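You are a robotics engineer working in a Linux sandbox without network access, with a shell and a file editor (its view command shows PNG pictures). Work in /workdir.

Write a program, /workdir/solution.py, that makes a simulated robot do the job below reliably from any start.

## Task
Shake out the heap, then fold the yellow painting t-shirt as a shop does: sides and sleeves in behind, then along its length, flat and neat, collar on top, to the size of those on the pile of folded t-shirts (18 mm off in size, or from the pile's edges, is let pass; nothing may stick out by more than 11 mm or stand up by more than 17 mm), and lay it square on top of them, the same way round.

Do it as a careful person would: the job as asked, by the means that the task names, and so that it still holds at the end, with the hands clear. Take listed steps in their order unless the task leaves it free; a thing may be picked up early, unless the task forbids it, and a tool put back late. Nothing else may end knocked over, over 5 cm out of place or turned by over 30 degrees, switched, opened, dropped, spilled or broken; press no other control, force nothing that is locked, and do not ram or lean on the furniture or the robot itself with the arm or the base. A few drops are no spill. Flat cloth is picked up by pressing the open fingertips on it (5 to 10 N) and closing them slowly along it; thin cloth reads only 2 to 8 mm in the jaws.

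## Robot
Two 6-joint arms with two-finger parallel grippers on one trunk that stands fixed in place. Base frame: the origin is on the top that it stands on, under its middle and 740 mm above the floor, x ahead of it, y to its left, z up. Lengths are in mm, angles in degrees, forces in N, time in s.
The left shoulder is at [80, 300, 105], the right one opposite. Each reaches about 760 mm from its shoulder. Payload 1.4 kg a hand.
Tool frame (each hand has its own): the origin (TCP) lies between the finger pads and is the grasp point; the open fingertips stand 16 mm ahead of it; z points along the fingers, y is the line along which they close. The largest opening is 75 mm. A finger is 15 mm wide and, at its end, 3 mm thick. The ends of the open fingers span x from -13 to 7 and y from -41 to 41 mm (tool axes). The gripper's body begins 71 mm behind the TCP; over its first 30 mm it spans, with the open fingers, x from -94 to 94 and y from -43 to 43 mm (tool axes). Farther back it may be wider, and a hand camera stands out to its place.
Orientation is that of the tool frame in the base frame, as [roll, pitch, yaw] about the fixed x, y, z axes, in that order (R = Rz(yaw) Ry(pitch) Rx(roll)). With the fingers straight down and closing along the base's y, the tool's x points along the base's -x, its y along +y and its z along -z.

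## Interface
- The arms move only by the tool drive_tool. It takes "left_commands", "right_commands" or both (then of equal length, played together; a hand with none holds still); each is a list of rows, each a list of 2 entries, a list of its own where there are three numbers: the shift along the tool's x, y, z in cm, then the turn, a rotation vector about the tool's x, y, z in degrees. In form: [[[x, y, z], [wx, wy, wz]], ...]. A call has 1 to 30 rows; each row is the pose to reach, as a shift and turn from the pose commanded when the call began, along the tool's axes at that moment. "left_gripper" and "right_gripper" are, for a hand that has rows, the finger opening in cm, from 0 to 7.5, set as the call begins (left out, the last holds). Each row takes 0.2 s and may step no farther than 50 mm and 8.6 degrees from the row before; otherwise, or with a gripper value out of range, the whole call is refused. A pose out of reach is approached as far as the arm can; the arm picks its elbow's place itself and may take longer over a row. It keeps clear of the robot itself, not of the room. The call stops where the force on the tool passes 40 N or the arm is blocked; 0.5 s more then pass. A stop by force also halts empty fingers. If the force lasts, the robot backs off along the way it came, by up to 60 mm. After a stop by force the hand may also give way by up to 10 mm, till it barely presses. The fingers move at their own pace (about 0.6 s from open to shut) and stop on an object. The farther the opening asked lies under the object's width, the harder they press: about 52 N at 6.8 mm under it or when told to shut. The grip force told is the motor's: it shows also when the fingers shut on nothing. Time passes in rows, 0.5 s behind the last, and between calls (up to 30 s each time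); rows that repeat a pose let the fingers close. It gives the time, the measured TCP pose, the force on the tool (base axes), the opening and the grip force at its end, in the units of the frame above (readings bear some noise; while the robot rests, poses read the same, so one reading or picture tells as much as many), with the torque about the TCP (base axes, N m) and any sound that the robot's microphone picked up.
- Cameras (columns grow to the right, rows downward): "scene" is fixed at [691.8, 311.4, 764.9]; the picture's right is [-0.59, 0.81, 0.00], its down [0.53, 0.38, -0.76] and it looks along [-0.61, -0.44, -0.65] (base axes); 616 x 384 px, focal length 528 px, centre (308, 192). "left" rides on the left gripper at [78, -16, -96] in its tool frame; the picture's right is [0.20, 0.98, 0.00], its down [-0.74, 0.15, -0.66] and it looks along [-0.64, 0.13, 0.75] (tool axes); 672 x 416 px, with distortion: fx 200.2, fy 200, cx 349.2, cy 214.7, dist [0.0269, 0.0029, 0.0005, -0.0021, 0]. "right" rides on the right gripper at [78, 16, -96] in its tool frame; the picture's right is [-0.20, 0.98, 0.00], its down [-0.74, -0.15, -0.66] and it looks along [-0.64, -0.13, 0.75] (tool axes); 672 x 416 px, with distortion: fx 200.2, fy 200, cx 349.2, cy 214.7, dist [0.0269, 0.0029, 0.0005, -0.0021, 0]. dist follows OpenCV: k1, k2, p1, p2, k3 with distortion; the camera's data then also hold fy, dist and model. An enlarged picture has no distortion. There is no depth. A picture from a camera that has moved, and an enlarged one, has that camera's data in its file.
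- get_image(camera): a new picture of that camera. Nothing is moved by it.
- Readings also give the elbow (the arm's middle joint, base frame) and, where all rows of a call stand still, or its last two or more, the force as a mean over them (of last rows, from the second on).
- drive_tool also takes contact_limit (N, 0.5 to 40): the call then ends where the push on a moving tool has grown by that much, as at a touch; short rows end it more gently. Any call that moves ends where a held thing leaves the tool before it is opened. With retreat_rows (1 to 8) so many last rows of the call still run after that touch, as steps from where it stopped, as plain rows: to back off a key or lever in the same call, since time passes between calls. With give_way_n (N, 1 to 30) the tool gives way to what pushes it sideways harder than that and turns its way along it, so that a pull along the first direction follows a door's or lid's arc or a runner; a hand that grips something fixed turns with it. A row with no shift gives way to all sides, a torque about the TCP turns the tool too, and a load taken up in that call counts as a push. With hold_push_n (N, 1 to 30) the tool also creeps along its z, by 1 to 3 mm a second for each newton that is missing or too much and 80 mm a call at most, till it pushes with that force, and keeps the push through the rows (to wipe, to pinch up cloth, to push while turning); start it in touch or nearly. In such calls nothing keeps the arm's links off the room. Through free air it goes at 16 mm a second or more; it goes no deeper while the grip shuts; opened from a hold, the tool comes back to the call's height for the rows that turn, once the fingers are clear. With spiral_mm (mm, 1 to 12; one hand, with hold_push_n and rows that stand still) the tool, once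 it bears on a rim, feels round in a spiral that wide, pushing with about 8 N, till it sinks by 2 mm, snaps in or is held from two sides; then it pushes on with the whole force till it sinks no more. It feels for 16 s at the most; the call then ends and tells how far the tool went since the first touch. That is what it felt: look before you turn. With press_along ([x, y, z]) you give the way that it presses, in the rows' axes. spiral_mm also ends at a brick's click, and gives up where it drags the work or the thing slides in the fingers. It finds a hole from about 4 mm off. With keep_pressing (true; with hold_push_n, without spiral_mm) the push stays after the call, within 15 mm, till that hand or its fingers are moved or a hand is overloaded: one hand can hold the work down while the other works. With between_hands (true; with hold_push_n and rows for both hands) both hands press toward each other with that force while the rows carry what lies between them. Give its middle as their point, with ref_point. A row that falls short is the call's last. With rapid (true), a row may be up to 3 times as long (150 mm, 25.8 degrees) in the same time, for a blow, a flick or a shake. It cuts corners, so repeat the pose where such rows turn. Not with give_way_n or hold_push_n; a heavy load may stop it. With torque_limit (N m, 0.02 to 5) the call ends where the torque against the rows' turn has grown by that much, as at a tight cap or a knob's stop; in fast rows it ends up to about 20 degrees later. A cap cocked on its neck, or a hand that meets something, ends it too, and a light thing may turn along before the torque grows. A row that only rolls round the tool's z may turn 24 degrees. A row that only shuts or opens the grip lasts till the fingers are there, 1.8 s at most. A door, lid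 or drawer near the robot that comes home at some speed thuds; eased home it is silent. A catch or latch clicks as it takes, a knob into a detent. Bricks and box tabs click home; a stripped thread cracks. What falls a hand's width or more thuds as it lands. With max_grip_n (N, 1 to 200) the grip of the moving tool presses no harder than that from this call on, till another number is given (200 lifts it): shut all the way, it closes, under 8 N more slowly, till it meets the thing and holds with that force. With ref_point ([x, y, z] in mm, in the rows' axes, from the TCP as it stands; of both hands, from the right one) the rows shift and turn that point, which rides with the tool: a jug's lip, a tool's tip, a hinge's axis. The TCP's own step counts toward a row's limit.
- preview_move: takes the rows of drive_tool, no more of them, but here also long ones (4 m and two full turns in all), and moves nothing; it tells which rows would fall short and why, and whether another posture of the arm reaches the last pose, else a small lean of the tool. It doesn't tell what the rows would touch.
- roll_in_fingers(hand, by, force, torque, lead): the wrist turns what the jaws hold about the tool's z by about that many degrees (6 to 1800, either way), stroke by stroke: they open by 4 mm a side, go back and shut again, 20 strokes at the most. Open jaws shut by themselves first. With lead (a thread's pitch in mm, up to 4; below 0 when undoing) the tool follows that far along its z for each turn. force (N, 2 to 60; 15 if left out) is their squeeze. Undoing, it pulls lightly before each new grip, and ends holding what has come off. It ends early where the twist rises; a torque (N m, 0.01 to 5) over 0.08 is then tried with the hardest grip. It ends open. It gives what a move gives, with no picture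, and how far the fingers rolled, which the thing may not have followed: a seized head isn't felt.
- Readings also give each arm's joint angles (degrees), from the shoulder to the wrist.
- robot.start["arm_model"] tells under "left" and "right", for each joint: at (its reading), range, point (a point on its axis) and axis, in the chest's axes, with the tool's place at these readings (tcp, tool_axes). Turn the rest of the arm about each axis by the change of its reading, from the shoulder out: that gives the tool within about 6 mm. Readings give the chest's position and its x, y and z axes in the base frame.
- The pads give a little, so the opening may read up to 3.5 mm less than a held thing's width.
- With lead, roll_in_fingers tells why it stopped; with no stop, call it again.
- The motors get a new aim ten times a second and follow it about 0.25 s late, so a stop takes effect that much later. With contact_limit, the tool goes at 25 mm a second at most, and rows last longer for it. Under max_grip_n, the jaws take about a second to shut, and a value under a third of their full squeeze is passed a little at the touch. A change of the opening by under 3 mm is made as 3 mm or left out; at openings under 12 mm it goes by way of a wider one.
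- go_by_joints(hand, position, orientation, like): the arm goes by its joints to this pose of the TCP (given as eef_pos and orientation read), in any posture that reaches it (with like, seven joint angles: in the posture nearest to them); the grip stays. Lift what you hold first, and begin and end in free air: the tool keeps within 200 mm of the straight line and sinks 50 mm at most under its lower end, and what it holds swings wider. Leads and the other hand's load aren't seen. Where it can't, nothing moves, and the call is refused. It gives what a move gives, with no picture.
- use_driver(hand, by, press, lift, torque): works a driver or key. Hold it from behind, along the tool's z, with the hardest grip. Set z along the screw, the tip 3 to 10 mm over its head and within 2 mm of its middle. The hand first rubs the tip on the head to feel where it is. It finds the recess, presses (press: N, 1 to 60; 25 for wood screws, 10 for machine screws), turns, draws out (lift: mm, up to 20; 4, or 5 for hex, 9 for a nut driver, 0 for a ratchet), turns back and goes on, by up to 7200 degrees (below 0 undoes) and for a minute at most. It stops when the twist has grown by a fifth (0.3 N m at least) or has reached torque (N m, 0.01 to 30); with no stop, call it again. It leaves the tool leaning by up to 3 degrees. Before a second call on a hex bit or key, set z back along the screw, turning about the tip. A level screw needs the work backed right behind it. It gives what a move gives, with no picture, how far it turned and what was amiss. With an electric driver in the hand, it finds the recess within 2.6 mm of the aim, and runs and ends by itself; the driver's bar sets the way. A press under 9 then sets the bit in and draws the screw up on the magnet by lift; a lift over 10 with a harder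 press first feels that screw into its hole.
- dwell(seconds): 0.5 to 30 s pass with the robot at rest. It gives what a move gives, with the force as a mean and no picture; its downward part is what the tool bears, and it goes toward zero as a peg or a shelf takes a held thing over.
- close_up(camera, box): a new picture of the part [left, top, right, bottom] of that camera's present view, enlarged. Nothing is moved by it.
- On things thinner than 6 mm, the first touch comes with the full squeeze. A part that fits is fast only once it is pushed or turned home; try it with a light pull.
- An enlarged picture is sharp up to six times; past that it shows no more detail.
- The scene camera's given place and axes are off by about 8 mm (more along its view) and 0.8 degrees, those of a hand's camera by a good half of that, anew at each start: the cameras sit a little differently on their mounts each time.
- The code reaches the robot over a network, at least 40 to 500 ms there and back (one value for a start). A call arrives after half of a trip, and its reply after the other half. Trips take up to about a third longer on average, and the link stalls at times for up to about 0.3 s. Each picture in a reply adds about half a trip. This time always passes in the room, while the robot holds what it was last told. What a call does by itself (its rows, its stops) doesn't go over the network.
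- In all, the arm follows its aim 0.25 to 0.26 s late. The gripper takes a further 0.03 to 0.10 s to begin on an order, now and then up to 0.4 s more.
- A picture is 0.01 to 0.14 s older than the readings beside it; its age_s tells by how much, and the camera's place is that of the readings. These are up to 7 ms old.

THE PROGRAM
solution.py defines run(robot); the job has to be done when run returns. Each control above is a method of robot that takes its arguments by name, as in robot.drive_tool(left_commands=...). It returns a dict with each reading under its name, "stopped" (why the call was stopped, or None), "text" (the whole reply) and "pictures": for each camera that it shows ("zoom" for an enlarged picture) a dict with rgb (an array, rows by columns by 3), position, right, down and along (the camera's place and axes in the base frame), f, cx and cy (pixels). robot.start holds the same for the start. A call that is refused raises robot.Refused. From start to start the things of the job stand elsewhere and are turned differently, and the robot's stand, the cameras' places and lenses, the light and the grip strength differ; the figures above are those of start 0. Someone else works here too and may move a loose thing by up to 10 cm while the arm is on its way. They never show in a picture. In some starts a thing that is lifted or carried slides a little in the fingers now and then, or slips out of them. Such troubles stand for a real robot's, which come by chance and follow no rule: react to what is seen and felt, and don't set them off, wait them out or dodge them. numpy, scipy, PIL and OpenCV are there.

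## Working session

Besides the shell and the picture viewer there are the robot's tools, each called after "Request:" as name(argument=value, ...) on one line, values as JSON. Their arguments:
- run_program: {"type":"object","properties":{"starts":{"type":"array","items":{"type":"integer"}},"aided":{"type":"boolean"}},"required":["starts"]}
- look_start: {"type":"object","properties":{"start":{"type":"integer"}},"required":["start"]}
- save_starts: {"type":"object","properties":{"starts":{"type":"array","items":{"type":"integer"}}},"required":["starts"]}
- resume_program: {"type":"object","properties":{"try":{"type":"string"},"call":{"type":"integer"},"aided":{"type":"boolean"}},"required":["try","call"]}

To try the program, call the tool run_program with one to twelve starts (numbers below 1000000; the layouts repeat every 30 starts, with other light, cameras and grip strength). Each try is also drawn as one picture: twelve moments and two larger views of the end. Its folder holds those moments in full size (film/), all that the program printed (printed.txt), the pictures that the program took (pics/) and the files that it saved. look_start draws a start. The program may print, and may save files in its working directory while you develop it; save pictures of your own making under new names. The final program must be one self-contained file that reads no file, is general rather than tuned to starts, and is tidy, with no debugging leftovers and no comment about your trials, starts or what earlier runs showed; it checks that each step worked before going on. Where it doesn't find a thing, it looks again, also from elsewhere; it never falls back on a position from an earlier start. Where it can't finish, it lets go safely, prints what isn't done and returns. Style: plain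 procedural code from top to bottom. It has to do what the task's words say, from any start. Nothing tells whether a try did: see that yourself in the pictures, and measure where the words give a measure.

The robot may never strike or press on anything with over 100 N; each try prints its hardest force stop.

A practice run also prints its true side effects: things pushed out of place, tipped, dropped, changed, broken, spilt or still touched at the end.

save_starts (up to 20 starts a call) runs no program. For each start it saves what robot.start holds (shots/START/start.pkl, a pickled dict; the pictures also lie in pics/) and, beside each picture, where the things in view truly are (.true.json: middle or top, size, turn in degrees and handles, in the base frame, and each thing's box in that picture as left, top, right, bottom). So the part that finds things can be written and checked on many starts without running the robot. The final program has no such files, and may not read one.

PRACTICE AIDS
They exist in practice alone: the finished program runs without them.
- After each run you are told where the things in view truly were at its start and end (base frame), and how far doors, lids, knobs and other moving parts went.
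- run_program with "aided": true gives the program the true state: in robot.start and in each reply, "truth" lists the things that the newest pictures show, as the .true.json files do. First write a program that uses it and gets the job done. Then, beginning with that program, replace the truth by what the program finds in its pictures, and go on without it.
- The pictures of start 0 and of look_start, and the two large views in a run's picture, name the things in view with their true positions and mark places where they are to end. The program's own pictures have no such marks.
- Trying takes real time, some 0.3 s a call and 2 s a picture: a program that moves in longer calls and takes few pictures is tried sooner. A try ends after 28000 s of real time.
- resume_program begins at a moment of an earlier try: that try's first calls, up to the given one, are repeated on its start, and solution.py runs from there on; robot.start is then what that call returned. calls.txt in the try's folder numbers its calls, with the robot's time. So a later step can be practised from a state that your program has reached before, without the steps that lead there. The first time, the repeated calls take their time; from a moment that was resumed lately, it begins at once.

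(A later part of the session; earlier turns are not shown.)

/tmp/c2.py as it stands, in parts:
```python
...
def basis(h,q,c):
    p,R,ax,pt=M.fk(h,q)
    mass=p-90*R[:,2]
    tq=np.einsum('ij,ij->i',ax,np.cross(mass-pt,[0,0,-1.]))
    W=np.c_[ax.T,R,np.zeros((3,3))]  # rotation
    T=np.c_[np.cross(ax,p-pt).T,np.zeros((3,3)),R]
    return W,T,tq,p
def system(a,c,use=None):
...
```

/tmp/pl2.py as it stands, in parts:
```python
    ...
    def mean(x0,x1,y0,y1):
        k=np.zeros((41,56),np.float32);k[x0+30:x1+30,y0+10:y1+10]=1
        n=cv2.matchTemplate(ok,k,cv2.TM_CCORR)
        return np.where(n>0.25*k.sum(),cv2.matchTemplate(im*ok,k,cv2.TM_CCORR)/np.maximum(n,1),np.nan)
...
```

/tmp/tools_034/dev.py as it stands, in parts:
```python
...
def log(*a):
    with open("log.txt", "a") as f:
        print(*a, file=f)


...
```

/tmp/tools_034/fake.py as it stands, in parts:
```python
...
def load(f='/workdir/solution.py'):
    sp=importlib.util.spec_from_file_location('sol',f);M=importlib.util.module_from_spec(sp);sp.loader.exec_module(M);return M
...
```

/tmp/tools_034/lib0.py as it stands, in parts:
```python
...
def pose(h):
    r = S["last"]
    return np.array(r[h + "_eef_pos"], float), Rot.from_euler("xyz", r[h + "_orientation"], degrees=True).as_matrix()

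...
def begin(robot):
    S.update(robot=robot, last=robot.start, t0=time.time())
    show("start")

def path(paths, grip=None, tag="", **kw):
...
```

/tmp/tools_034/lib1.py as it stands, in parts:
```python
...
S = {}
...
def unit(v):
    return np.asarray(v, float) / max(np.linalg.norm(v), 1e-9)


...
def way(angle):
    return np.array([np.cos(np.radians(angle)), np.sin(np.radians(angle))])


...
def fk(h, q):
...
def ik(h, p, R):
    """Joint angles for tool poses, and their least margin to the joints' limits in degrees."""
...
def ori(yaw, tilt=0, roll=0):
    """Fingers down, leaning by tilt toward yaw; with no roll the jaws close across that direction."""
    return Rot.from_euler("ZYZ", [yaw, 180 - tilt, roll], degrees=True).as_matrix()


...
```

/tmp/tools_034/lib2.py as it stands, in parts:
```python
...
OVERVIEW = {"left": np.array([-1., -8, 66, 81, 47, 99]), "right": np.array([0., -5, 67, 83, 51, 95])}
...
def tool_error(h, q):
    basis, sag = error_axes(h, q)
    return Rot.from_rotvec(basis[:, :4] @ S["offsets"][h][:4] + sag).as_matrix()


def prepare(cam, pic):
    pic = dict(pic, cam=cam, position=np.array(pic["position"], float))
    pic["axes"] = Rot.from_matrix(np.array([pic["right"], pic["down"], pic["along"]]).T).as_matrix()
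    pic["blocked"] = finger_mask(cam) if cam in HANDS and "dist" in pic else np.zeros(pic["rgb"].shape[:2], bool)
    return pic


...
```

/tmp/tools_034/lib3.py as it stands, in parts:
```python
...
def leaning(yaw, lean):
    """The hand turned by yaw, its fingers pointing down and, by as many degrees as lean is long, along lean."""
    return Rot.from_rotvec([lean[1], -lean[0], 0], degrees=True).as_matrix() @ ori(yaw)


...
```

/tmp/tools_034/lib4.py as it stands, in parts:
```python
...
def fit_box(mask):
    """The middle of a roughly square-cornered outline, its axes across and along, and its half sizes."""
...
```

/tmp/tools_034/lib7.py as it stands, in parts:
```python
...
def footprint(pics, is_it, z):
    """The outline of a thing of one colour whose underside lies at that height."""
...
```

```bash
cd /workdir; cat > /tmp/c4.py <<'E'
import sys;sys.path.insert(0,'/tmp')
from c2 import *
import c2
def touch(h):
    s=1 if h=='left' else -1
    return [M.ik(h,np.array(p)*[1.,s,1],M.ori(0))[0] for p in((480,130,16),(320,130,16),(160,130,16))]
def fit2(a,c,use=None,zs=1.5,extra=0,prior0=prior,relief=1):
    J,r,K,tag=system(a,c,use);h=a['h']
    B=np.zeros((len(r),3));i=0;rows=[]
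    for n,v in enumerate(a['V']):
        if use is not None and n not in use: continue
        i+=3
        for P,ray in v['rays']:
            d=v['ref']@ray;e1=M.unit(np.cross(d,[0,0,1.]));e2=np.cross(d,e1)
            for e in(e1,e2): B[i]=e/tag[i];i+=1
    for q in touch(h):
        W,T,tq,p=basis(h,q,c)
        J=np.vstack([J,np.r_[T[2,:6],np.zeros(6)]/zs]);r=np.r_[r,0];K=np.vstack([K,relief*T[2,:6]*tq/zs]);tag=np.r_[tag,-zs];B=np.vstack([B,[0,0,1/zs]])
    pr=prior0
    if extra==1: J=np.c_[J,B];pr=np.r_[pr,8,8,8]
    if extra==2: J=np.c_[J,K@c];pr=np.r_[pr,1]
    r=r-K@c;w=np.ones(len(r))
    for _ in range(5):
        x=np.linalg.solve(J.T@(J*w[:,None])+np.diag(pr**-2.),J.T@(w*r));res=r-J@x;w=1/(1+(res/3)**2)
    return x,res,tag,J,K,w,pr
def fitc(**k):
  c=np.radians([0,.002,.002,.002,0,0])
  for it in range(3):
    H=np.eye(6)*1e6;g=-H@c
    for a in A:
        x,res,tag,J,K,w,pr=fit2(a,c,**k)
        P=np.linalg.inv(J.T@(J*w[:,None])+np.diag(pr**-2.));KJ=K.T@(J*w[:,None])
        H+=K.T@(K*w[:,None])-KJ@P@KJ.T;g+=K.T@(w*res)
    c=c+np.linalg.solve(H,g)
  return c
if __name__=='__main__':
 for k in (dict(zs=100),dict(),dict(relief=0),dict(extra=1),dict(extra=2)):
  c=fitc(**k);print(k,'c',np.degrees(c)*10000);tot=0
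  for a in A:
    x,res,tag,J,K,w,pr=fit2(a,c,**k);h=a['h'];s=1 if h=='left' else -1
    out='';cost=np.sum(9*np.log(1+(res/3)**2))+np.sum((x/pr)**2);tot+=cost
    for p,R in [((480,150,16),M.ori(0)),((130,150,16),M.ori(0)),((370,90,16),M.leaning(s*20,-55*M.way(s*110)))]:
        q=M.ik(h,np.array(p)*[1.,s,1],R)[0];W,T,tq,_=basis(h,q,c);out+=str(T[:,:6]@(x[:6]+c*tq)+(x[12:15] if k.get('extra')==1 else 0))
    if len(k)<1 or 'extra' in k: print(a['d'],h[0],np.degrees(x[:6]),'mt',x[9:],'rot %.2f mm %.1f cost %.0f'%(.25*res[tag==0].std(),np.median(np.abs(res*tag)[tag>0])*1.48,cost),out)
  print('total',tot)
E
python3 /tmp/c4.py
```

```text
{'zs': 100} c [ 0.  15.6 19.  17.9  3.8 23.6]
total 497.88724063253824
{} c [ 0.  16.5 11.7 14.8  4.  21.9]
150 l [ 0.5 -3.7  2.7 -3.5 -0.8 -0.3] mt [ 5.9 -0.4 -5.9] rot 0.13 mm 1.2 cost 97 [ 4.8 -7.5  8.6][-1.6 -3.6 -3.1][-6.5 -2.7 11.3]
150 r [ 1.4 -2.   0.6 -3.   1.8 -1.1] mt [ 2.2 -4.4 -7. ] rot 0.19 mm 2.3 cost 78 [8.9 7.6 3.9][ 7.1  6.  -1. ][3.5 5.5 4.9]
158 l [ 0.7 -3.1  2.2 -3.6 -0.4 -1.9] mt [ 3.3  0.2 -4.9] rot 0.14 mm 2.0 cost 74 [ 6.2 -7.2  6.3][ 0.3 -4.  -3. ][-4.5 -3.1  8.9]
158 r [ 0.2 -1.5  0.7 -1.9 -0.5 -1.1] mt [-1.6 -1.6 -3.3] rot 0.09 mm 0.9 cost 15 [4.3 4.  1.2][ 1.   4.1 -0.7][-0.9  1.6  4.7]
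163 l [-0.6 -1.7  1.3 -1.  -3.  -1.3] mt [ 1.3  4.4 -7.6] rot 0.09 mm 1.2 cost 23 [-1.5 -2.5  1.5][-6.8 -1.3 -0.6][-8.   0.9  6.2]
163 r [-0.9 -0.9  0.6  0.4 -3.  -0.7] mt [3.6 2.  0.3] rot 0.08 mm 1.4 cost 14 [-4.8 -0.3 -1. ][-7.9 -0.8  0.6][-7.7 -2.4  3.2]
165 l [ 0.1 -0.4 -0.1  1.   1.   0.8] mt [-1.5 -3.9  3.2] rot 0.12 mm 1.5 cost 26 [-4.3  3.2 -2.4][-0.8  4.8 -0.2][-2.2  1.6 -4.1]
165 r [-0.3  0.8 -1.2  4.  -0.6 -2.7] mt [7.9 2.9 4.1] rot 0.08 mm 2.6 cost 74 [-14.2  -6.9  -4.7][ -8.4 -11.4   3. ][-7.9 -3.4 -9.5]
166 l [-0.6 -2.4  2.  -1.9 -2.2  1. ] mt [-1.  -0.4 -4. ] rot 0.07 mm 1.7 cost 49 [ 1.  -2.9  3.3][-4.6 -2.3 -2.2][-6.9  1.   8.4]
166 r [ 0.4 -1.6  0.9 -1.   0.5  1.3] mt [ 4.1 -0.8 -6.5] rot 0.06 mm 1.1 cost 17 [0.6 2.6 1.4][ 0.1  0.3 -1.5][-2.6  1.2  2.5]
167 l [ 0.8  0.3 -1.   1.4  2.6 -0.4] mt [-3.1  2.4  6.5] rot 0.10 mm 1.1 cost 34 [-3.7  2.9 -4.2][2.7 5.6 0.4][ 0.9 -0.4 -8.6]
167 r [-1.  -0.2  0.1  1.2 -3.3 -3. ] mt [-5.6  1.9  2.7] rot 0.09 mm 1.0 cost 26 [-6.9 -2.8 -3.1][-9.2 -3.3  1.4][-8.4 -3.7 -0.2]
169 l [ 0.1 -2.5  2.  -2.6 -0.4  0.8] mt [-6.9 -1.5 -1.3] rot 0.07 mm 1.3 cost 57 [ 3.6 -3.6  3. ][-0.5 -2.1 -3.4][-4.3 -0.5  6.3]
169 r [-0.4 -0.7  0.1  0.8 -0.9  1.3] mt [-1.6 -2.6 -1.3] rot 0.09 mm 0.9 cost 12 [-4.1 -0.9 -0.8][-3.7 -1.6  0.7][-3.9 -1.3  0.8]
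172 l [ 0.1 -0.1 -0.3  0.3  0.2 -0.6] mt [-7.9  1.6  9. ] rot 0.09 mm 1.0 cost 38 [-1.5  1.  -4.1][-0.2  1.3 -0.1][-1.1  0.5 -3.1]
172 r [ 0.3  0.5 -1.   2.6  1.8  2.8] mt [-2.6 -2.2  6. ] rot 0.14 mm 1.5 cost 43 [-7.8 -3.5 -4.9][-0.8 -6.2  1. ][-1.2 -0.6 -7.8]
total 676.5893222808194
{'relief': 0} c [  0.   13.7 -24.5  27.9  -9.5  35.3]
total 705.2902760013566
{'extra': 1} c [ 0.  13.6 18.6 26.7 -6.4 24.2]
150 l [-0.2 -1.1 -0.1 -3.2 -0.9 -0.8] mt [  4.5  -2.5  -0.5 -17.1  -1.3  -0.8] rot 0.08 mm 0.8 cost 34 [-4.3 -6.  -0.1][-10.3 -13.   -0.4][-10.4  -2.9   7.8]
150 r [ 0.2 -0.7 -0.4 -3.2  1.7 -2.1] mt [  0.   -2.7  -2.1 -12.9   6.    1.3] rot 0.08 mm 0.7 cost 17 [ 1.6  5.6 -0.2][-0.6 13.5  0.3][-2.2  5.9  3.2]
158 l [-0.2 -1.2  0.4 -3.7 -0.5 -2.5] mt [  1.8  -1.4  -0.3 -14.6  -3.1   0.7] rot 0.07 mm 1.0 cost 19 [-1.7 -5.7 -0. ][ -7.8 -12.1  -0.8][-9.4 -3.3  6.6]
158 r [-0.2 -0.9 -0.2 -1.7 -0.6 -1.5] mt [-2.6 -1.1 -0.3 -5.2  1.6 -0.6] rot 0.06 mm 0.7 cost 6 [ 1.6  2.9 -0.1][-1.7  7.2  0. ][-2.2  1.6  3.9]
163 l [-0.8 -0.9  0.2 -0.8 -3.  -1.5] mt [ 0.4  3.7 -3.8 -6.2  0.2 -0.5] rot 0.09 mm 1.0 cost 14 [-5.1 -1.6 -0.3][-10.3  -3.8   0.5][-9.9  1.4  5.5]
163 r [-0.8 -0.9  0.6  0.3 -3.  -0.6] mt [ 4.3  1.7 -1.6  2.4 -0.5  0.1] rot 0.08 mm 0.9 cost 11 [-2.4 -0.2 -0.2][-5.9 -1.4  0.3][-6.3 -2.6  3.5]
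165 l [ 0.4 -0.9  0.6  0.7  1.   1.1] mt [-0.4 -3.5  0.6  5.2  1.8  0.7] rot 0.09 mm 0.9 cost 10 [-0.8  2.4 -0.2][ 2.   7.9 -1.1][-1.4  1.9 -2.9]
165 r [-0.4 -0.8 -0.   4.4 -0.7 -2.8] mt [ 8.4  2.6 -2.5 14.   3.  -3.1] rot 0.08 mm 1.2 cost 28 [-3.9 -5.9  0.6][  1.7 -13.8  -0.4][ 0.2 -2.2 -9.1]
166 l [-0.7 -0.9 -0.3 -1.2 -2.2  0.9] mt [-1.2 -0.8  0.2 -8.   1.7 -1.9] rot 0.07 mm 1.1 cost 31 [-2.6 -1.5 -0.3][-7.5 -6.8  0.4][-6.   1.6  7. ]
166 r [ 0.3 -0.8  0.  -1.   0.5  1.2] mt [ 3.9 -0.6 -3.8 -4.9 -0.8  0.5] rot 0.06 mm 0.8 cost 11 [-1.9  1.7 -0.1][-2.5  2.1 -0.2][-4.2  0.6  2.3]
167 l [ 1.  -0.7  0.   1.3  2.6 -0.3] mt [-2.9  2.7  3.1  7.4 -0.7 -0.2] rot 0.09 mm 0.8 cost 17 [ 1.   1.7 -0.4][ 6.8  8.3 -1.4][ 2.8 -1.1 -7.3]
167 r [-0.8 -0.8  0.8  0.9 -3.3 -2.9] mt [-4.5  1.2 -1.1  6.5 -1.   0.5] rot 0.08 mm 0.6 cost 12 [-2.2 -2.2 -0.6][-5.1 -6.1  0.3][-6.2 -3.9  0.8]
169 l [-0.1 -0.9  0.2 -2.5 -0.4  0.6] mt [-7.  -1.7  2.9 -8.9  1.9  0.8] rot 0.07 mm 1.1 cost 37 [-0.8 -1.9 -0.6][-4.8 -5.7 -0.4][-6.   0.7  5.7]
169 r [-0.3 -0.6 -0.3  1.  -0.8  1.3] mt [-1.1 -2.7 -2.3  1.6 -0.6 -1. ] rot 0.09 mm 0.5 cost 11 [-2.2 -0.8 -0.3][-1.8 -1.4  0.6][-1.8 -1.3  0.7]
172 l [ 0.2 -0.9  1.2 -0.6  0.2 -0.4] mt [-7.5  2.1  6.2  5.3  0.1  2.9] rot 0.08 mm 1.1 cost 25 [ 1.7  0.2 -0.9][ 1.6  5.  -1.2][-2.7  0.8 -1. ]
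172 r [ 0.8 -0.5 -0.2  2.6  1.9  3.3] mt [-1.8 -2.7  1.7  9.6 -1.4 -0.8] rot 0.07 mm 0.6 cost 12 [-1.6 -1.9 -0.5][  5.1 -10.2  -0.6][ 2.4 -0.2 -6.3]
total 295.8456209964528
{'extra': 2} c [ 0.  16.4  8.5 13.9  4.1 20.9]
150 l [ 0.5 -3.9  2.7 -3.6 -0.8 -0.3] mt [ 6.  -0.6 -6.3  0.8] rot 0.14 mm 1.2 cost 94 [ 6.1 -8.1 11.1][-0.6 -4.9 -2.1][-5.1 -3.1 13.6]
150 r [ 1.4 -2.3  0.5 -3.   1.8 -1. ] mt [ 2.  -4.2 -6.8  0.7] rot 0.20 mm 2.2 cost 76 [9.8 8.  6.5][7.8 7.  0.1][4.6 5.9 7.2]
158 l [ 0.7 -3.3  2.2 -3.6 -0.4 -1.8] mt [ 3.3  0.1 -5.   0.6] rot 0.15 mm 2.0 cost 73 [ 7.1 -7.6  8.4][ 1. -5. -2.][-3.4 -3.4 10.8]
158 r [ 0.2 -1.6  0.7 -1.9 -0.5 -1.1] mt [-1.7 -1.6 -3.1  0.2] rot 0.09 mm 0.9 cost 14 [4.4 4.1 1.9][ 1.1  4.2 -0.4][-0.6  1.7  5.3]
163 l [-0.6 -1.9  1.3 -1.  -2.9 -1.3] mt [ 1.   4.3 -7.2  0.5] rot 0.09 mm 1.3 cost 21 [-1.  -2.8  3.7][-6.4 -1.9  0.4][-7.2  0.7  8. ]
163 r [-0.9 -0.7  0.7  0.4 -3.  -0.7] mt [ 3.7  2.   0.1 -0.2] rot 0.09 mm 1.3 cost 13 [-5.1 -0.5 -2. ][-8.1 -1.1  0.2][-8.  -2.5  2.3]
165 l [ 0.  -0.3  0.   1.1  0.9  0.8] mt [-1.4 -3.8  3.1 -0.2] rot 0.14 mm 1.6 cost 26 [-4.7  3.4 -3.4][-1.1  5.3 -0.7][-2.7  1.7 -5. ]
165 r [-0.3  1.3 -0.9  4.1 -0.6 -2.7] mt [ 8.1  2.7  4.1 -1.2] rot 0.13 mm 2.7 cost 66 [-16.   -7.6  -9.4][ -9.8 -13.3   0.9][-10.   -3.9 -13.6]
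166 l [-0.6 -2.6  2.  -1.9 -2.2  1.1] mt [-1.1 -0.5 -3.8  0.5] rot 0.09 mm 1.5 cost 48 [ 1.6 -3.2  5.2][-4.1 -3.  -1.4][-6.   0.8 10.1]
166 r [ 0.4 -1.7  0.9 -1.   0.5  1.3] mt [ 3.9 -0.7 -6.3  0.2] rot 0.07 mm 1.2 cost 17 [0.8 2.7 2.5][ 0.3  0.6 -1.1][-2.2  1.3  3.3]
167 l [ 0.8  0.5 -0.8  1.5  2.6 -0.5] mt [-3.1  2.5  6.5 -0.5] rot 0.12 mm 1.2 cost 33 [-4.5  3.2 -6.1][ 2.1  6.5 -0.4][  0.1  -0.2 -10.2]
167 r [-1.  -0.   0.3  1.2 -3.3 -3.1] mt [-5.4  1.8  2.5 -0.5] rot 0.10 mm 0.8 cost 25 [-7.7 -3.2 -5.1][-9.8 -4.1  0.5][-9.3 -3.9 -2. ]
169 l [ 0.1 -2.7  1.9 -2.6 -0.4  0.8] mt [-7.1 -1.6 -1.   0.6] rot 0.08 mm 1.3 cost 55 [ 4.5 -3.9  5.6][ 0.2 -3.1 -2.2][-3.  -0.7  8.4]
169 r [-0.4 -0.7  0.2  0.8 -0.9  1.3] mt [-1.5 -2.6 -1.3 -0. ] rot 0.10 mm 0.9 cost 12 [-4.1 -0.9 -0.9][-3.7 -1.7  0.6][-4.  -1.4  0.7]
172 l [ 0.   0.1 -0.1  0.3  0.2 -0.6] mt [-7.9  1.7  9.  -0.6] rot 0.11 mm 0.9 cost 36 [-2.4  1.3 -6.2][-0.9  2.2 -1. ][-2.1  0.7 -4.9]
172 r [ 0.3  0.8 -0.9  2.6  1.8  2.8] mt [-2.5 -2.3  6.1 -0.6] rot 0.15 mm 1.4 cost 42 [-8.8 -3.9 -7. ][-1.5 -7.2  0.1][-2.2 -0.9 -9.7]
total 650.3222485166266
```

```bash
cd /workdir; cat > /tmp/c5.py <<'E'
import sys;sys.path.insert(0,'/tmp')
from c4 import *
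p0=np.r_[np.radians([1.,.5,.5,3,3,3]),np.radians([.4]*3),[4]*3]
import c4
c=np.radians([0,.0014,.0018,.0022,0,0.002])
for a in A:
    x,res,tag,J,K,w,pr=fit2(a,c,extra=1,prior0=prior,zs=3);h=a['h'];s=1 if h=='left' else -1
    out=''
    for p in [(397,298,133),(400,300,16),(400,200,16),(400,100,16),(300,300,16)]:
        q=M.ik(h,np.array(p)*[1.,s,1],M.ori(0))[0];W,T,tq,_=basis(h,q,c);out+=str(T[:,:6]@(x[:6]+c*tq)+x[12:15])
    q=M.ik(h,np.array([397,298*s,133.]),M.ori(0))[0];W,T,tq,_=basis(h,q,c)
    print(a['d'],h[0],np.degrees(x[:6]+c*tq),'mt',x[9:12],out)
print(tq)
E
python3 /tmp/c5.py
```

```text
150 l [-0.1 -0.7  0.2 -3.3 -0.9 -0.8] mt [ 4.6 -2.5 -0.6] [-4.3 -2.3 -0.5][-3.2 -2.2 -0.4][-4.1 -5.6 -0.1][-5.6 -8.2  0.3][-3.  -2.5 -0.9]
150 r [ 0.2 -0.2 -0.2 -3.2  1.7 -2. ] mt [ 0.2 -2.7 -1.8] [1.1 0.6 1. ][2.  0.6 1. ][2.3 4.5 0.7][1.4 7.9 0.3][2.5 0.2 1.2]
158 l [-0.1 -0.9  0.9 -3.8 -0.5 -2.5] mt [ 1.8 -1.3 -0.5] [-2.  -2.2 -0.8][-1.8 -2.1 -0.5][-2.4 -5.2 -0.3][-3.4 -7.7  0. ][-1.9 -2.3 -1.2]
158 r [-0.2 -0.4  0.1 -1.7 -0.6 -1.4] mt [-2.5 -1.1 -0.2] [1.5 1.1 0.2][2.3 1.  0.3][1.8 2.8 0.4][1.  4.2 0.5][2.6 1.3 0.2]
163 l [-0.8 -0.3  0.3 -0.8 -3.  -1.5] mt [ 0.6  3.7 -3.5] [-4.5 -2.3 -0.2][-4.3 -2.2 -0.1][-5.2 -2.5  0.5][-6.  -2.1  0.7][-4.1 -3.6  0.1]
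163 r [-0.8 -0.4  0.7  0.3 -3.  -0.6] mt [ 4.5  1.7 -1.2] [-2.1  2.5  0.1][-2.6  2.5  0.3][-3.2  1.   0.7][-3.2 -0.8  0.9][-2.6  3.9  0.4]
165 l [ 0.5 -0.5  1.   0.6  1.   1.2] mt [-0.4 -3.5  0.2] [-1.2  1.1 -0.1][-2.   1.   0.2][-1.8  2.8 -0.1][-1.3  4.  -0.5][-2.2  1.9  0.1]
165 r [-0.4 -0.5  0.4  4.4 -0.7 -2.8] mt [ 8.4  2.6 -2. ] [-5.5  0.5  2.1][-5.   0.6  2.3][-4.3 -4.4  2.3][-2.6 -8.7  1.9][-4.9  1.2  2.1]
166 l [-0.7 -0.3 -0.1 -1.2 -2.2  1. ] mt [-1.  -0.8  0.5] [-2.8 -0.9 -0.3][-1.7 -0.8 -0.3][-2.4 -2.3  0.1][-3.3 -3.   0.4][-1.3 -2.  -0.3]
166 r [ 0.3 -0.4  0.3 -1.1  0.5  1.3] mt [ 4.  -0.6 -3.7] [-1.7  0.2  0.6][-1.5  0.2  0.7][-1.8  1.1  0.6][-2.3  1.9  0.3][-1.3 -0.3  0.7]
167 l [ 1.  -0.3  0.6  1.1  2.6 -0.3] mt [-2.9  2.7  2.5] [ 0.5  1.2 -0.1][0.2 1.1 0.1][ 0.6  2.6 -0.6][ 1.   3.5 -1.3][0.3 2.9 0.2]
167 r [-0.7 -0.2  0.9  1.  -3.3 -2.8] mt [-4.2  1.2 -0.8] [-1.4  1.5 -0.7][-2.6  1.5 -0.5][-3.4 -1.  -0. ][-3.3 -3.5 -0. ][-2.6  2.8 -0. ]
169 l [-0.  -0.4  0.5 -2.6 -0.4  0.7] mt [-6.9 -1.7  2.7] [-0.7  0.6 -1.2][-0.8  0.7 -1. ][-1.3 -1.5 -0.9][-2.2 -3.2 -0.9][-0.7  0.6 -1. ]
169 r [-0.3  0.  -0.2  1.  -0.8  1.4] mt [-0.8 -2.7 -2. ] [-2.1  0.6  0.9][-1.6  0.6  0.9][-1.7 -0.2  0.9][-1.7 -1.1  0.6][-1.1  1.1  1.5]
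172 l [ 0.3 -0.4  1.6 -0.8  0.2 -0.4] mt [-7.3  2.1  5.5] [ 1.9 -0.5 -2. ][-0.3 -0.6 -1.6][-0.4  0.6 -1.8][-0.1  1.4 -2.2][-0.8 -0.  -1.3]
172 r [ 0.8 -0.   0.1  2.5  1.9  3.3] mt [-1.6 -2.7  1.4] [-1.6  0.2  0.4][-1.8  0.3  0.5][-1.5 -2.3 -0.1][-1.1 -4.3 -1. ][-1.5 -1.1  1.1]
[  0.  317.  206.5 -44.    0.3   0. ]
```

```bash
cd /workdir; cp -r tools /tmp/tools_035; cat > /tmp/c6.py <<'E'
import sys,re;sys.path.insert(0,'/tmp')
from c2 import *
def shift(h,q,off,c=0,nom=None):
    def f(q):
        p,R,ax,pt=M.fk(h,q)
        d=np.array([off[0],0,0,off[1],off[2],-off[3]])
        W,T,tq,_=basis(h,q,c)
        return d@np.cross(ax,p-pt),T[:,:6],tq
    a,T,tq=f(q);b,T0,tq0=f(M.S['arm'][h]['at'])
    return a-b+T@(c*(tq-tq0))
if __name__=='__main__':
 for cname,c in (('nosag',0),('sag',np.radians([0,.0014,.0018,.0022,0,0.002]))):
  E={}
  for a in A:
    M.S['arm']=a['arm'];h=a['h'];mt=None
    for v in a['V']:
        W,T,tq,p=basis(h,v['q'],0);Rr=v['ref']@v['axes'].T
        pos=v['pose'][0]+Rr@(v['pos']-v['pose'][0]);raw=pos.copy();pos=pos+shift(h,v['q'],a['off'],c)
        if mt is None:
            Hs=np.eye(3)/25;g=0
            for P,ray in v['rays']:
                d=v['ref']@ray;N=np.eye(3)-np.outer(d,d);Hs=Hs+N/2;g=g+N@(P-pos)/2
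            mt=v['pose'][1].T@np.linalg.solve(Hs,g);print(a['d'],h,'mt',mt)
        for P,ray in v['rays']:
            d=v['ref']@ray
            if np.sign(P[1])!=(1 if h=='left' else -1) and v['name'][0]=='p': continue
            E.setdefault(v['name'],[]).append(np.concatenate([((o+d*(3-o[2])/d[2])-P)[:2]*[1,1 if h=='left' else -1] for o in (raw,pos,pos+v['pose'][1]@mt)]))
  for k,e in E.items(): print(cname,k,len(e),'mean',np.mean(e,0),'sd',np.std(e,0))
E
python3 /tmp/c6.py; python3 - <<'E'
import pickle,numpy as np
A=pickle.load(open('/tmp/obs.pk','rb'))
for a in A[:6]: print(a['arm'][a['h']]['at'],a['arm'][a['h']]['tcp'],a['arm'][a['h']]['axis'].round(1).tolist())
E
```

```text
150 left mt [ 7.5  4.3 -3.3]
150 right mt [ 1.5 -5.6 -1.8]
158 left mt [ 1.4  1.6 -0.6]
158 right mt [ 1.  -3.5  1.6]
163 left mt [ 3.   8.1 -6.9]
163 right mt [ 8.4 -0.6 -0.4]
165 left mt [-2.8 -1.4 -1.8]
165 right mt [17.4 -5.6 -4.4]
166 left mt [ 2.3  3.9 -2.2]
166 right mt [ 4.2 -1.2 -6.5]
167 left mt [-3.9  3.5  0. ]
167 right mt [ 1.  -3.4  2.3]
169 left mt [-6.8 -0.5  1. ]
169 right mt [-1.  -3.9 -5.5]
172 left mt [-10.5   2.    7.8]
172 right mt [-4.9 -1.7 -3.2]
nosag ov 64 mean [4.7 0.3 3.7 0.5 0.3 0.4] sd [9.6 6.2 6.1 5.8 0.9 1.1]
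nosag close 21 mean [ 5.5  3.   4.1  2.3 -0.4  0.8] sd [7.8 5.9 5.1 4.9 1.5 1.1]
nosag p300_-125 16 mean [2.7 0.9 2.7 1.4 4.2 0.4] sd [5.  8.4 3.7 5.1 4.4 5. ]
nosag p220_-120 16 mean [2.6 0.8 1.9 1.3 3.9 0.2] sd [4.7 9.2 2.9 4.9 3.6 5.5]
nosag p200_50 16 mean [ 2.4  0.6  2.   0.6 -1.3  1.9] sd [5.  5.9 4.7 4.7 1.6 1.6]
nosag p280_80 16 mean [ 3.1  1.   3.   0.9 -1.1  0.7] sd [5.4 5.8 5.  5.5 2.1 1.6]
nosag p380_-125 16 mean [2.4 0.9 2.7 1.3 3.6 0.2] sd [5.2 7.2 4.4 5.1 4.8 5.4]
nosag p480_88 1 mean [ 1.5 10.5 12.8 13.6  0.6 -2.8] sd [0. 0. 0. 0. 0. 0.]
nosag p480_-115 1 mean [  0.5 -16.5  11.5  -3.2  14.1   9.5] sd [0. 0. 0. 0. 0. 0.]
150 left mt [ 7.2  3.3 -2.7]
150 right mt [ 1.3 -4.6 -1.4]
158 left mt [ 1.1  0.5 -0.1]
158 right mt [ 0.8 -2.5  2.1]
163 left mt [ 2.6  7.  -6.3]
163 right mt [8.1 0.4 0. ]
165 left mt [-3.1 -2.4 -1.2]
165 right mt [17.2 -4.6 -3.9]
166 left mt [ 1.9  2.9 -1.7]
166 right mt [ 3.9 -0.2 -6.1]
167 left mt [-4.3  2.5  0.6]
167 right mt [ 0.8 -2.4  2.8]
169 left mt [-7.1 -1.5  1.6]
169 right mt [-1.2 -2.9 -5.1]
172 left mt [-10.9   0.9   8.3]
172 right mt [-5.1 -0.7 -2.7]
sag ov 64 mean [4.7 0.3 2.5 0.6 0.2 0.4] sd [9.6 6.2 6.1 5.8 0.9 1.1]
sag close 21 mean [ 5.5  3.   3.   2.3 -0.2  0.8] sd [7.8 5.9 5.1 4.9 1.4 1.2]
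sag p300_-125 16 mean [2.7 0.9 2.  1.8 3.  1.2] sd [5.  8.4 3.7 5.1 4.4 5. ]
sag p220_-120 16 mean [2.6 0.8 1.1 1.7 2.4 1. ] sd [4.7 9.2 2.9 4.9 3.6 5.5]
sag p200_50 16 mean [ 2.4  0.6  1.2  0.9 -1.   1.6] sd [5.  5.9 4.7 4.7 1.6 1.6]
sag p280_80 16 mean [ 3.1  1.   2.   1.1 -0.6  0.9] sd [5.4 5.8 5.  5.5 2.1 1.6]
sag p380_-125 16 mean [2.4 0.9 2.5 1.8 3.1 1.1] sd [5.2 7.2 4.4 5.1 4.8 5.4]
sag p480_88 1 mean [ 1.5 10.5 14.1 13.3  3.6 -2.9] sd [0. 0. 0. 0. 0. 0.]
sag p480_-115 1 mean [  0.5 -16.5  13.2  -2.5  15.8  10.5] sd [0. 0. 0. 0. 0. 0.]
[ 0.24 24.95 72.13 83.14 89.87  0.39] [397.  297.9 133.6] [[0.0, 0.0, -1.0], [0.0, 1.0, 0.0], [0.0, 1.0, 0.0], [0.0, 1.0, 0.0], [1.0, -0.0, -0.0], [0.0, 0.0, 1.0]]
[ 0.18 24.87 72.7  82.63 89.9   0.41] [ 396.9 -298.3  131.6] [[0.0, 0.0, 1.0], [-0.0, 1.0, 0.0], [-0.0, 1.0, 0.0], [-0.0, 1.0, 0.0], [-1.0, -0.0, 0.0], [-0.0, 0.0, -1.0]]
[ 0.27 24.93 72.52 82.79 89.9   0.38] [397.  297.8 132.1] [[0.0, 0.0, -1.0], [0.0, 1.0, 0.0], [0.0, 1.0, 0.0], [0.0, 1.0, 0.0], [1.0, -0.0, -0.0], [0.0, 0.0, 1.0]]
[ 0.26 24.83 72.9  82.34 89.9   0.35] [ 397.4 -297.9  130.9] [[0.0, 0.0, 1.0], [-0.0, 1.0, 0.0], [-0.0, 1.0, 0.0], [-0.0, 1.0, 0.0], [-1.0, -0.0, 0.0], [-0.0, 0.0, -1.0]]
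[ 0.22 24.89 72.45 82.58 89.77  0.34] [398.1 297.8 132.4] [[0.0, 0.0, -1.0], [0.0, 1.0, 0.0], [0.0, 1.0, 0.0], [0.0, 1.0, 0.0], [1.0, -0.0, 0.0], [-0.0, 0.0, 1.0]]
[ 0.21 24.89 72.83 82.07 89.96  0.29] [ 398.8 -298.4  130.6] [[0.0, 0.0, 1.0], [-0.0, 1.0, 0.0], [-0.0, 1.0, 0.0], [-0.0, 1.0, 0.0], [-1.0, -0.0, -0.0], [0.0, 0.0, -1.0]]
```

```bash
cd /workdir; sed -i 's/d=np.array(\[off\[0\],0,0,off\[1\],off\[2\],-off\[3\]\])/d=np.array([off[0],0,0,off[1],off[2],off[3]*(ax[5]@R[:,2])])/' /tmp/c6.py; python3 /tmp/c6.py | grep -v "^sag\| mt " ; cat > /tmp/c7.py <<'E'
import sys,re;sys.path.insert(0,'/tmp')
from c6 import *
rows=pickle.load(open('/tmp/plrows.pkl','rb'))
out=[];fl=[]
for d,r in rows.items():
    D='/workdir/runs/'+d.strip('/');n=int(d.split('start')[1])
    class R: start=pickle.load(open('/workdir/shots/%d/start.pkl'%(n%30),'rb'))
    M.dev_begin=lambda r:None;M.begin(R)
    pic,(p,Rm)=M.prepare('left',R.start['pictures']['left']),M.pose('left');mp,ma=Rm.T@(pic['position']-p),Rm.T@pic['axes']
    off=np.radians(r[0]['off']);M.S['offsets']['left']=off;M.S['offsets']['right']=np.radians(r[1]['off'])
    # the logged positions hold half of the cameras' disagreement; undo it with the pose's nominal place
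    q=M.OVERVIEW['left'];p,Ro=M.fk('left',q)[:2];Ro=M.tool_error('left',q)@Ro
    nominal=p+Ro@mp;true=r[0]['pos']+r[0]['err']
    mt=Ro.T@(true-nominal-shift('left',q,off))
    fs=sorted(glob.glob(D+'/*_pile.pkl'))
    if not fs: continue
    pics,truth,box=pickle.load(open(fs[min(1,len(fs)-1)],'rb'))
    t=[x for x in truth or [] if 'red' in x['name']]
    if not t: continue
    res=[]
    for mode in (0,1,2):
        ps=[]
        for pc in pics:
            Rt=pc['axes']@ma.T;pt=pc['position']-Rt@mp
            q=M.ik('left',pt,Rt)[0];q=M.ik('left',pt,M.tool_error('left',q).T@Rt)[0]
            ps.append(dict(pc,position=pc['position']+(mode>0)*shift('left',q,off)+(mode>1)*Rt@mt))
        b=M.fit_box(M.footprint(ps,M.is_red,29))
        res+=[*(b[0]-t[0]['centre'][:2]),*(2*b[2])]
    out.append(np.r_[res,mt]);print(d,out[-1])
out=np.array(out);print(out.mean(0));print(out.std(0));print(1.48*np.median(np.abs(out-np.median(out,0)),0))
E
python3 /tmp/c7.py
```

```text
nosag ov 64 mean [4.7 0.3 3.5 0.2 0.3 0.4] sd [9.6 6.2 6.  5.  0.9 1.1]
nosag close 21 mean [ 5.5  3.   3.9  2.  -0.5  0.7] sd [7.8 5.9 5.  4.  1.3 1.1]
nosag p300_-125 16 mean [ 2.7  0.9  3.   0.9  4.  -0.3] sd [5.  8.4 3.8 4.7 3.6 1.8]
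nosag p220_-120 16 mean [ 2.6  0.8  2.2  0.9  3.7 -0.5] sd [4.7 9.2 2.8 4.6 3.3 2.3]
nosag p200_50 16 mean [ 2.4  0.6  1.7  0.4 -1.3  1.8] sd [5.  5.9 4.6 4.4 1.4 1.7]
nosag p280_80 16 mean [ 3.1  1.   2.6  0.6 -1.3  0.7] sd [5.4 5.8 4.8 4.8 1.7 1.6]
nosag p380_-125 16 mean [ 2.4  0.9  3.   0.9  3.4 -0.5] sd [5.2 7.2 4.6 4.4 3.8 1.9]
nosag p480_88 1 mean [ 1.5 10.5  9.   8.8 -3.7 -3.1] sd [0. 0. 0. 0. 0. 0.]
nosag p480_-115 1 mean [  0.5 -16.5  14.8  -9.7   9.6   0.7] sd [0. 0. 0. 0. 0. 0.]
/031_start65 [ -4.   10.3 201.7 232.3   0.6   3.5 201.1 229.2  -0.7   2.7 198.7 226.5  -0.1   2.9   0. ]
/031_start68 [  4.5  -6.2 194.4 225.   -5.9  -1.1 193.8 233.   -1.5  -2.4 197.  228.9   3.3  -0.5   4.9]
/031_start69 [ -9.5  -3.  194.8 240.3  -1.9  -7.  195.  236.8   0.6  -3.1 192.5 232.2  -6.5   2.5   8.4]
/031_start70 [  2.8   1.9 200.9 231.7   1.9   3.2 201.5 231.3   0.4   0.  200.3 232.5   2.7   2.5  -0.4]
/031_start73 [ -0.5   6.2 197.2 229.5  -1.5   6.6 197.8 231.9   0.5   2.3 198.8 226.2   4.3   3.2   5.3]
/031_start75 [ -4.1   2.7 206.9 230.4  -1.    1.9 202.7 231.5  -2.6  -0.1 198.5 230.8   0.3   5.1   3.6]
/031_start76 [  4.    0.1 196.1 223.2   3.3   7.2 200.3 229.5   4.3  -0.2 199.7 230.    5.3   5.6  -0.4]
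/031_start82 [  6.2   6.  203.6 234.7   8.4   4.4 202.3 233.7   5.4   4.5 199.3 229.6  -5.8   3.1   4.2]
/031_start83 [ -0.    8.1 203.8 229.6   2.3   2.6 199.8 229.7  -0.2  -3.8 198.7 232.8   6.4   2.   -4. ]
/031_start85 [  5.1  -4.7 195.5 218.3   3.2   1.  199.1 227.4   3.6   0.7 199.8 229.    0.6  -1.6  -1.1]
/031_start86 [  3.5   4.  204.4 232.4   4.1   3.2 203.9 232.6   3.1   1.7 202.4 232.4   1.    2.6   1.3]
/031_start87 [  3.1   8.6 205.1 231.6   3.3  -0.  200.6 230.9  -3.6  -5.4 196.5 234.4   4.4   2.2 -11.8]
/032_start60 [  6.7  -6.8 198.6 231.9   2.7   0.2 200.6 232.5  -1.3  -0.2 196.7 231.2  -0.2   4.8  -0.5]
/032_start61 [ -3.3   6.2 197.4 225.3  -0.6   5.2 197.5 225.9  -0.4   0.6 198.7 230.1   5.8   0.3  -1.2]
/032_start62 [  0.3   0.  204.3 233.5  -3.3  -5.5 201.  232.   -1.7  -2.5 203.1 233.4  -2.6  -4.5  -2.6]
/032_start63 [  1.1  16.1 201.5 229.3   7.2   4.2 200.2 229.5   0.3  -0.1 197.8 229.1   4.6   5.   -3.4]
/032_start64 [  6.8  -0.2 201.4 231.4   1.8   1.  199.8 231.5  -1.8  -0.2 197.4 232.1   1.5   2.8  -2.1]
/032_start66 [ -4.2   9.6 202.2 233.8  -0.4  -0.3 200.4 233.7   2.4   0.6 199.5 232.1  -1.4   1.5   5.7]
/032_start67 [  1.4   7.  208.7 230.6   4.3  -1.4 203.7 232.5   2.2   3.  200.6 228.3  -5.5   2.3  -0.5]
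/032_start98 [ 11.8  -5.1 198.4 221.7   2.6   1.3 200.2 229.   -1.6  -1.5 197.7 223.7   1.7   5.2  -2.1]
032_start106 [  2.8   3.4 195.8 222.2   1.7  10.7 199.  229.3   4.5   2.5 198.9 228.3   6.6   5.5   0.8]
032_start112 [ -6.4   6.7 193.6 222.2  -4.2   3.4 191.3 220.5   5.3   1.3 195.5 224.2  10.5  -2.   -1.1]
032_start116 [  1.    5.5 203.  230.2   1.8   4.9 202.3 231.4   2.4   1.2 202.5 232.4   3.8   2.2   4.5]
032_start117 [  1.6   5.7 208.9 232.6   0.9  -2.7 204.2 234.   -1.5  -5.9 199.6 235.    1.7   6.3   3.8]
033_start121 [ -3.    1.9 202.2 232.1   0.1  -0.  202.  231.7   0.9   0.6 200.8 230.   -1.3   1.    2.8]
033_start122 [  4.4   8.2 205.7 228.8   3.6   4.  201.1 230.8   3.4   2.2 201.4 231.9   1.9   0.3  -0.1]
033_start124 [  5.9  -4.2 202.4 233.5   2.   -2.7 200.8 234.4   1.3   0.3 198.8 233.   -3.6   2.   -0. ]
033_start125 [ -2.7  10.5 200.7 229.6   2.4   3.6 198.8 229.4   3.2   1.8 199.8 228.6   2.3  -0.1   0.7]
033_start127 [ -4.2   9.6 200.4 229.6  -2.3   1.2 195.8 230.2  -0.4   1.  198.6 230.8   0.5  -2.9  -1.2]
033_start129 [ -6.7   4.1 203.3 235.   -0.4  -0.6 203.2 235.3   3.1   0.6 197.9 226.7  -5.4   4.8  12.5]
033_start131 [  7.   -4.6 198.3 230.9   7.3   2.  200.2 231.7   5.2   0.9 198.5 231.6   1.    2.6   0. ]
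033_start134 [ -1.1   1.5 201.2 232.4  -0.5   0.8 199.1 234.6   2.4   3.4 197.4 230.2  -3.9   4.    9.7]
033_start138 [  3.4  -8.5 200.8 234.2  -1.1  -3.2 199.5 236.    0.2   1.5 196.7 232.8  -5.9   3.4   5.6]
033_start140 [  1.2  -8.2 200.5 230.5  -0.3  -6.7 200.1 233.    2.3  -1.1 200.3 232.2  -6.3  -0.6   4.5]
033_start141 [  0.1   7.  206.1 236.    4.1  -2.1 202.7 231.2   3.   -1.6 202.6 231.1  -0.6   0.9  -0.7]
033_start144 [  0.7   8.1 206.7 230.6   5.5   1.4 202.8 230.2   3.6   1.4 199.5 229.   -0.5   3.3  -0. ]
034_start150 [  8.1   1.1 196.5 222.2   1.3   8.3 199.  226.7   1.7   3.  199.2 230.3   5.9   0.8  -2.1]
034_start153 [ -6.8  12.7 200.8 233.8  -0.5   0.4 199.5 233.1  -0.2  -2.8 197.9 230.    2.3   4.5   6.9]
034_start156 [ -1.1  13.1 199.1 232.2   2.3   2.9 197.9 231.    0.6  -2.  198.4 232.4   5.2   0.8  -2.1]
034_start158 [  9.4  -3.5 196.  222.8   0.9   3.1 194.3 230.6   2.1   2.2 195.4 228.5   1.5   0.3   1.2]
034_start160 [  0.9  -4.5 200.3 234.6   0.5  -2.7 200.4 235.4   1.9   0.3 199.  230.9  -4.    3.3   7.6]
034_start162 [  3.3   0.4 200.5 234.    5.4  -0.2 201.1 233.6   0.3   0.7 196.4 231.9  -1.6   7.3   0.1]
034_start163 [ 12.2   5.  202.6 228.5  10.3   6.  204.4 229.5   3.8   1.8 199.5 225.5   4.9   8.1  -5.8]
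034_start165 [ -6.   -1.3 203.8 231.6  -2.8  -2.3 198.8 232.2  -2.9  -1.8 198.7 232.1  -0.7   0.1   0.5]
034_start166 [  4.1  -2.5 196.9 223.9   2.4   3.7 200.6 231.5   3.2  -0.6 200.2 231.7   3.1   3.2  -0.1]
034_start167 [ -1.4   5.9 206.4 233.6   2.3   0.7 204.2 234.9  -0.1   2.5 200.3 231.8  -3.6   4.2   1.8]
034_start169 [ -0.8 -13.3 198.9 232.4  -2.9  -8.  198.9 235.7   0.8  -1.4 198.3 232.9  -7.7  -0.7   3.6]
034_start172 [  3.5   0.1 202.4 238.7   6.3  -2.9 200.9 237.7   3.7   0.8 198.4 229.6  -9.8   4.6  11.8]
[  1.3   2.5 201.1 230.3   1.6   1.1 200.1 231.7   1.3   0.2 198.8 230.4   0.3   2.4   1.4]
[4.8 6.4 3.8 4.6 3.3 3.9 2.7 3.  2.3 2.2 1.9 2.5 4.3 2.6 4.4]
[4.6 6.9 4.  3.1 3.2 3.6 2.  2.9 2.7 1.8 1.4 2.2 4.7 2.8 3.3]
```

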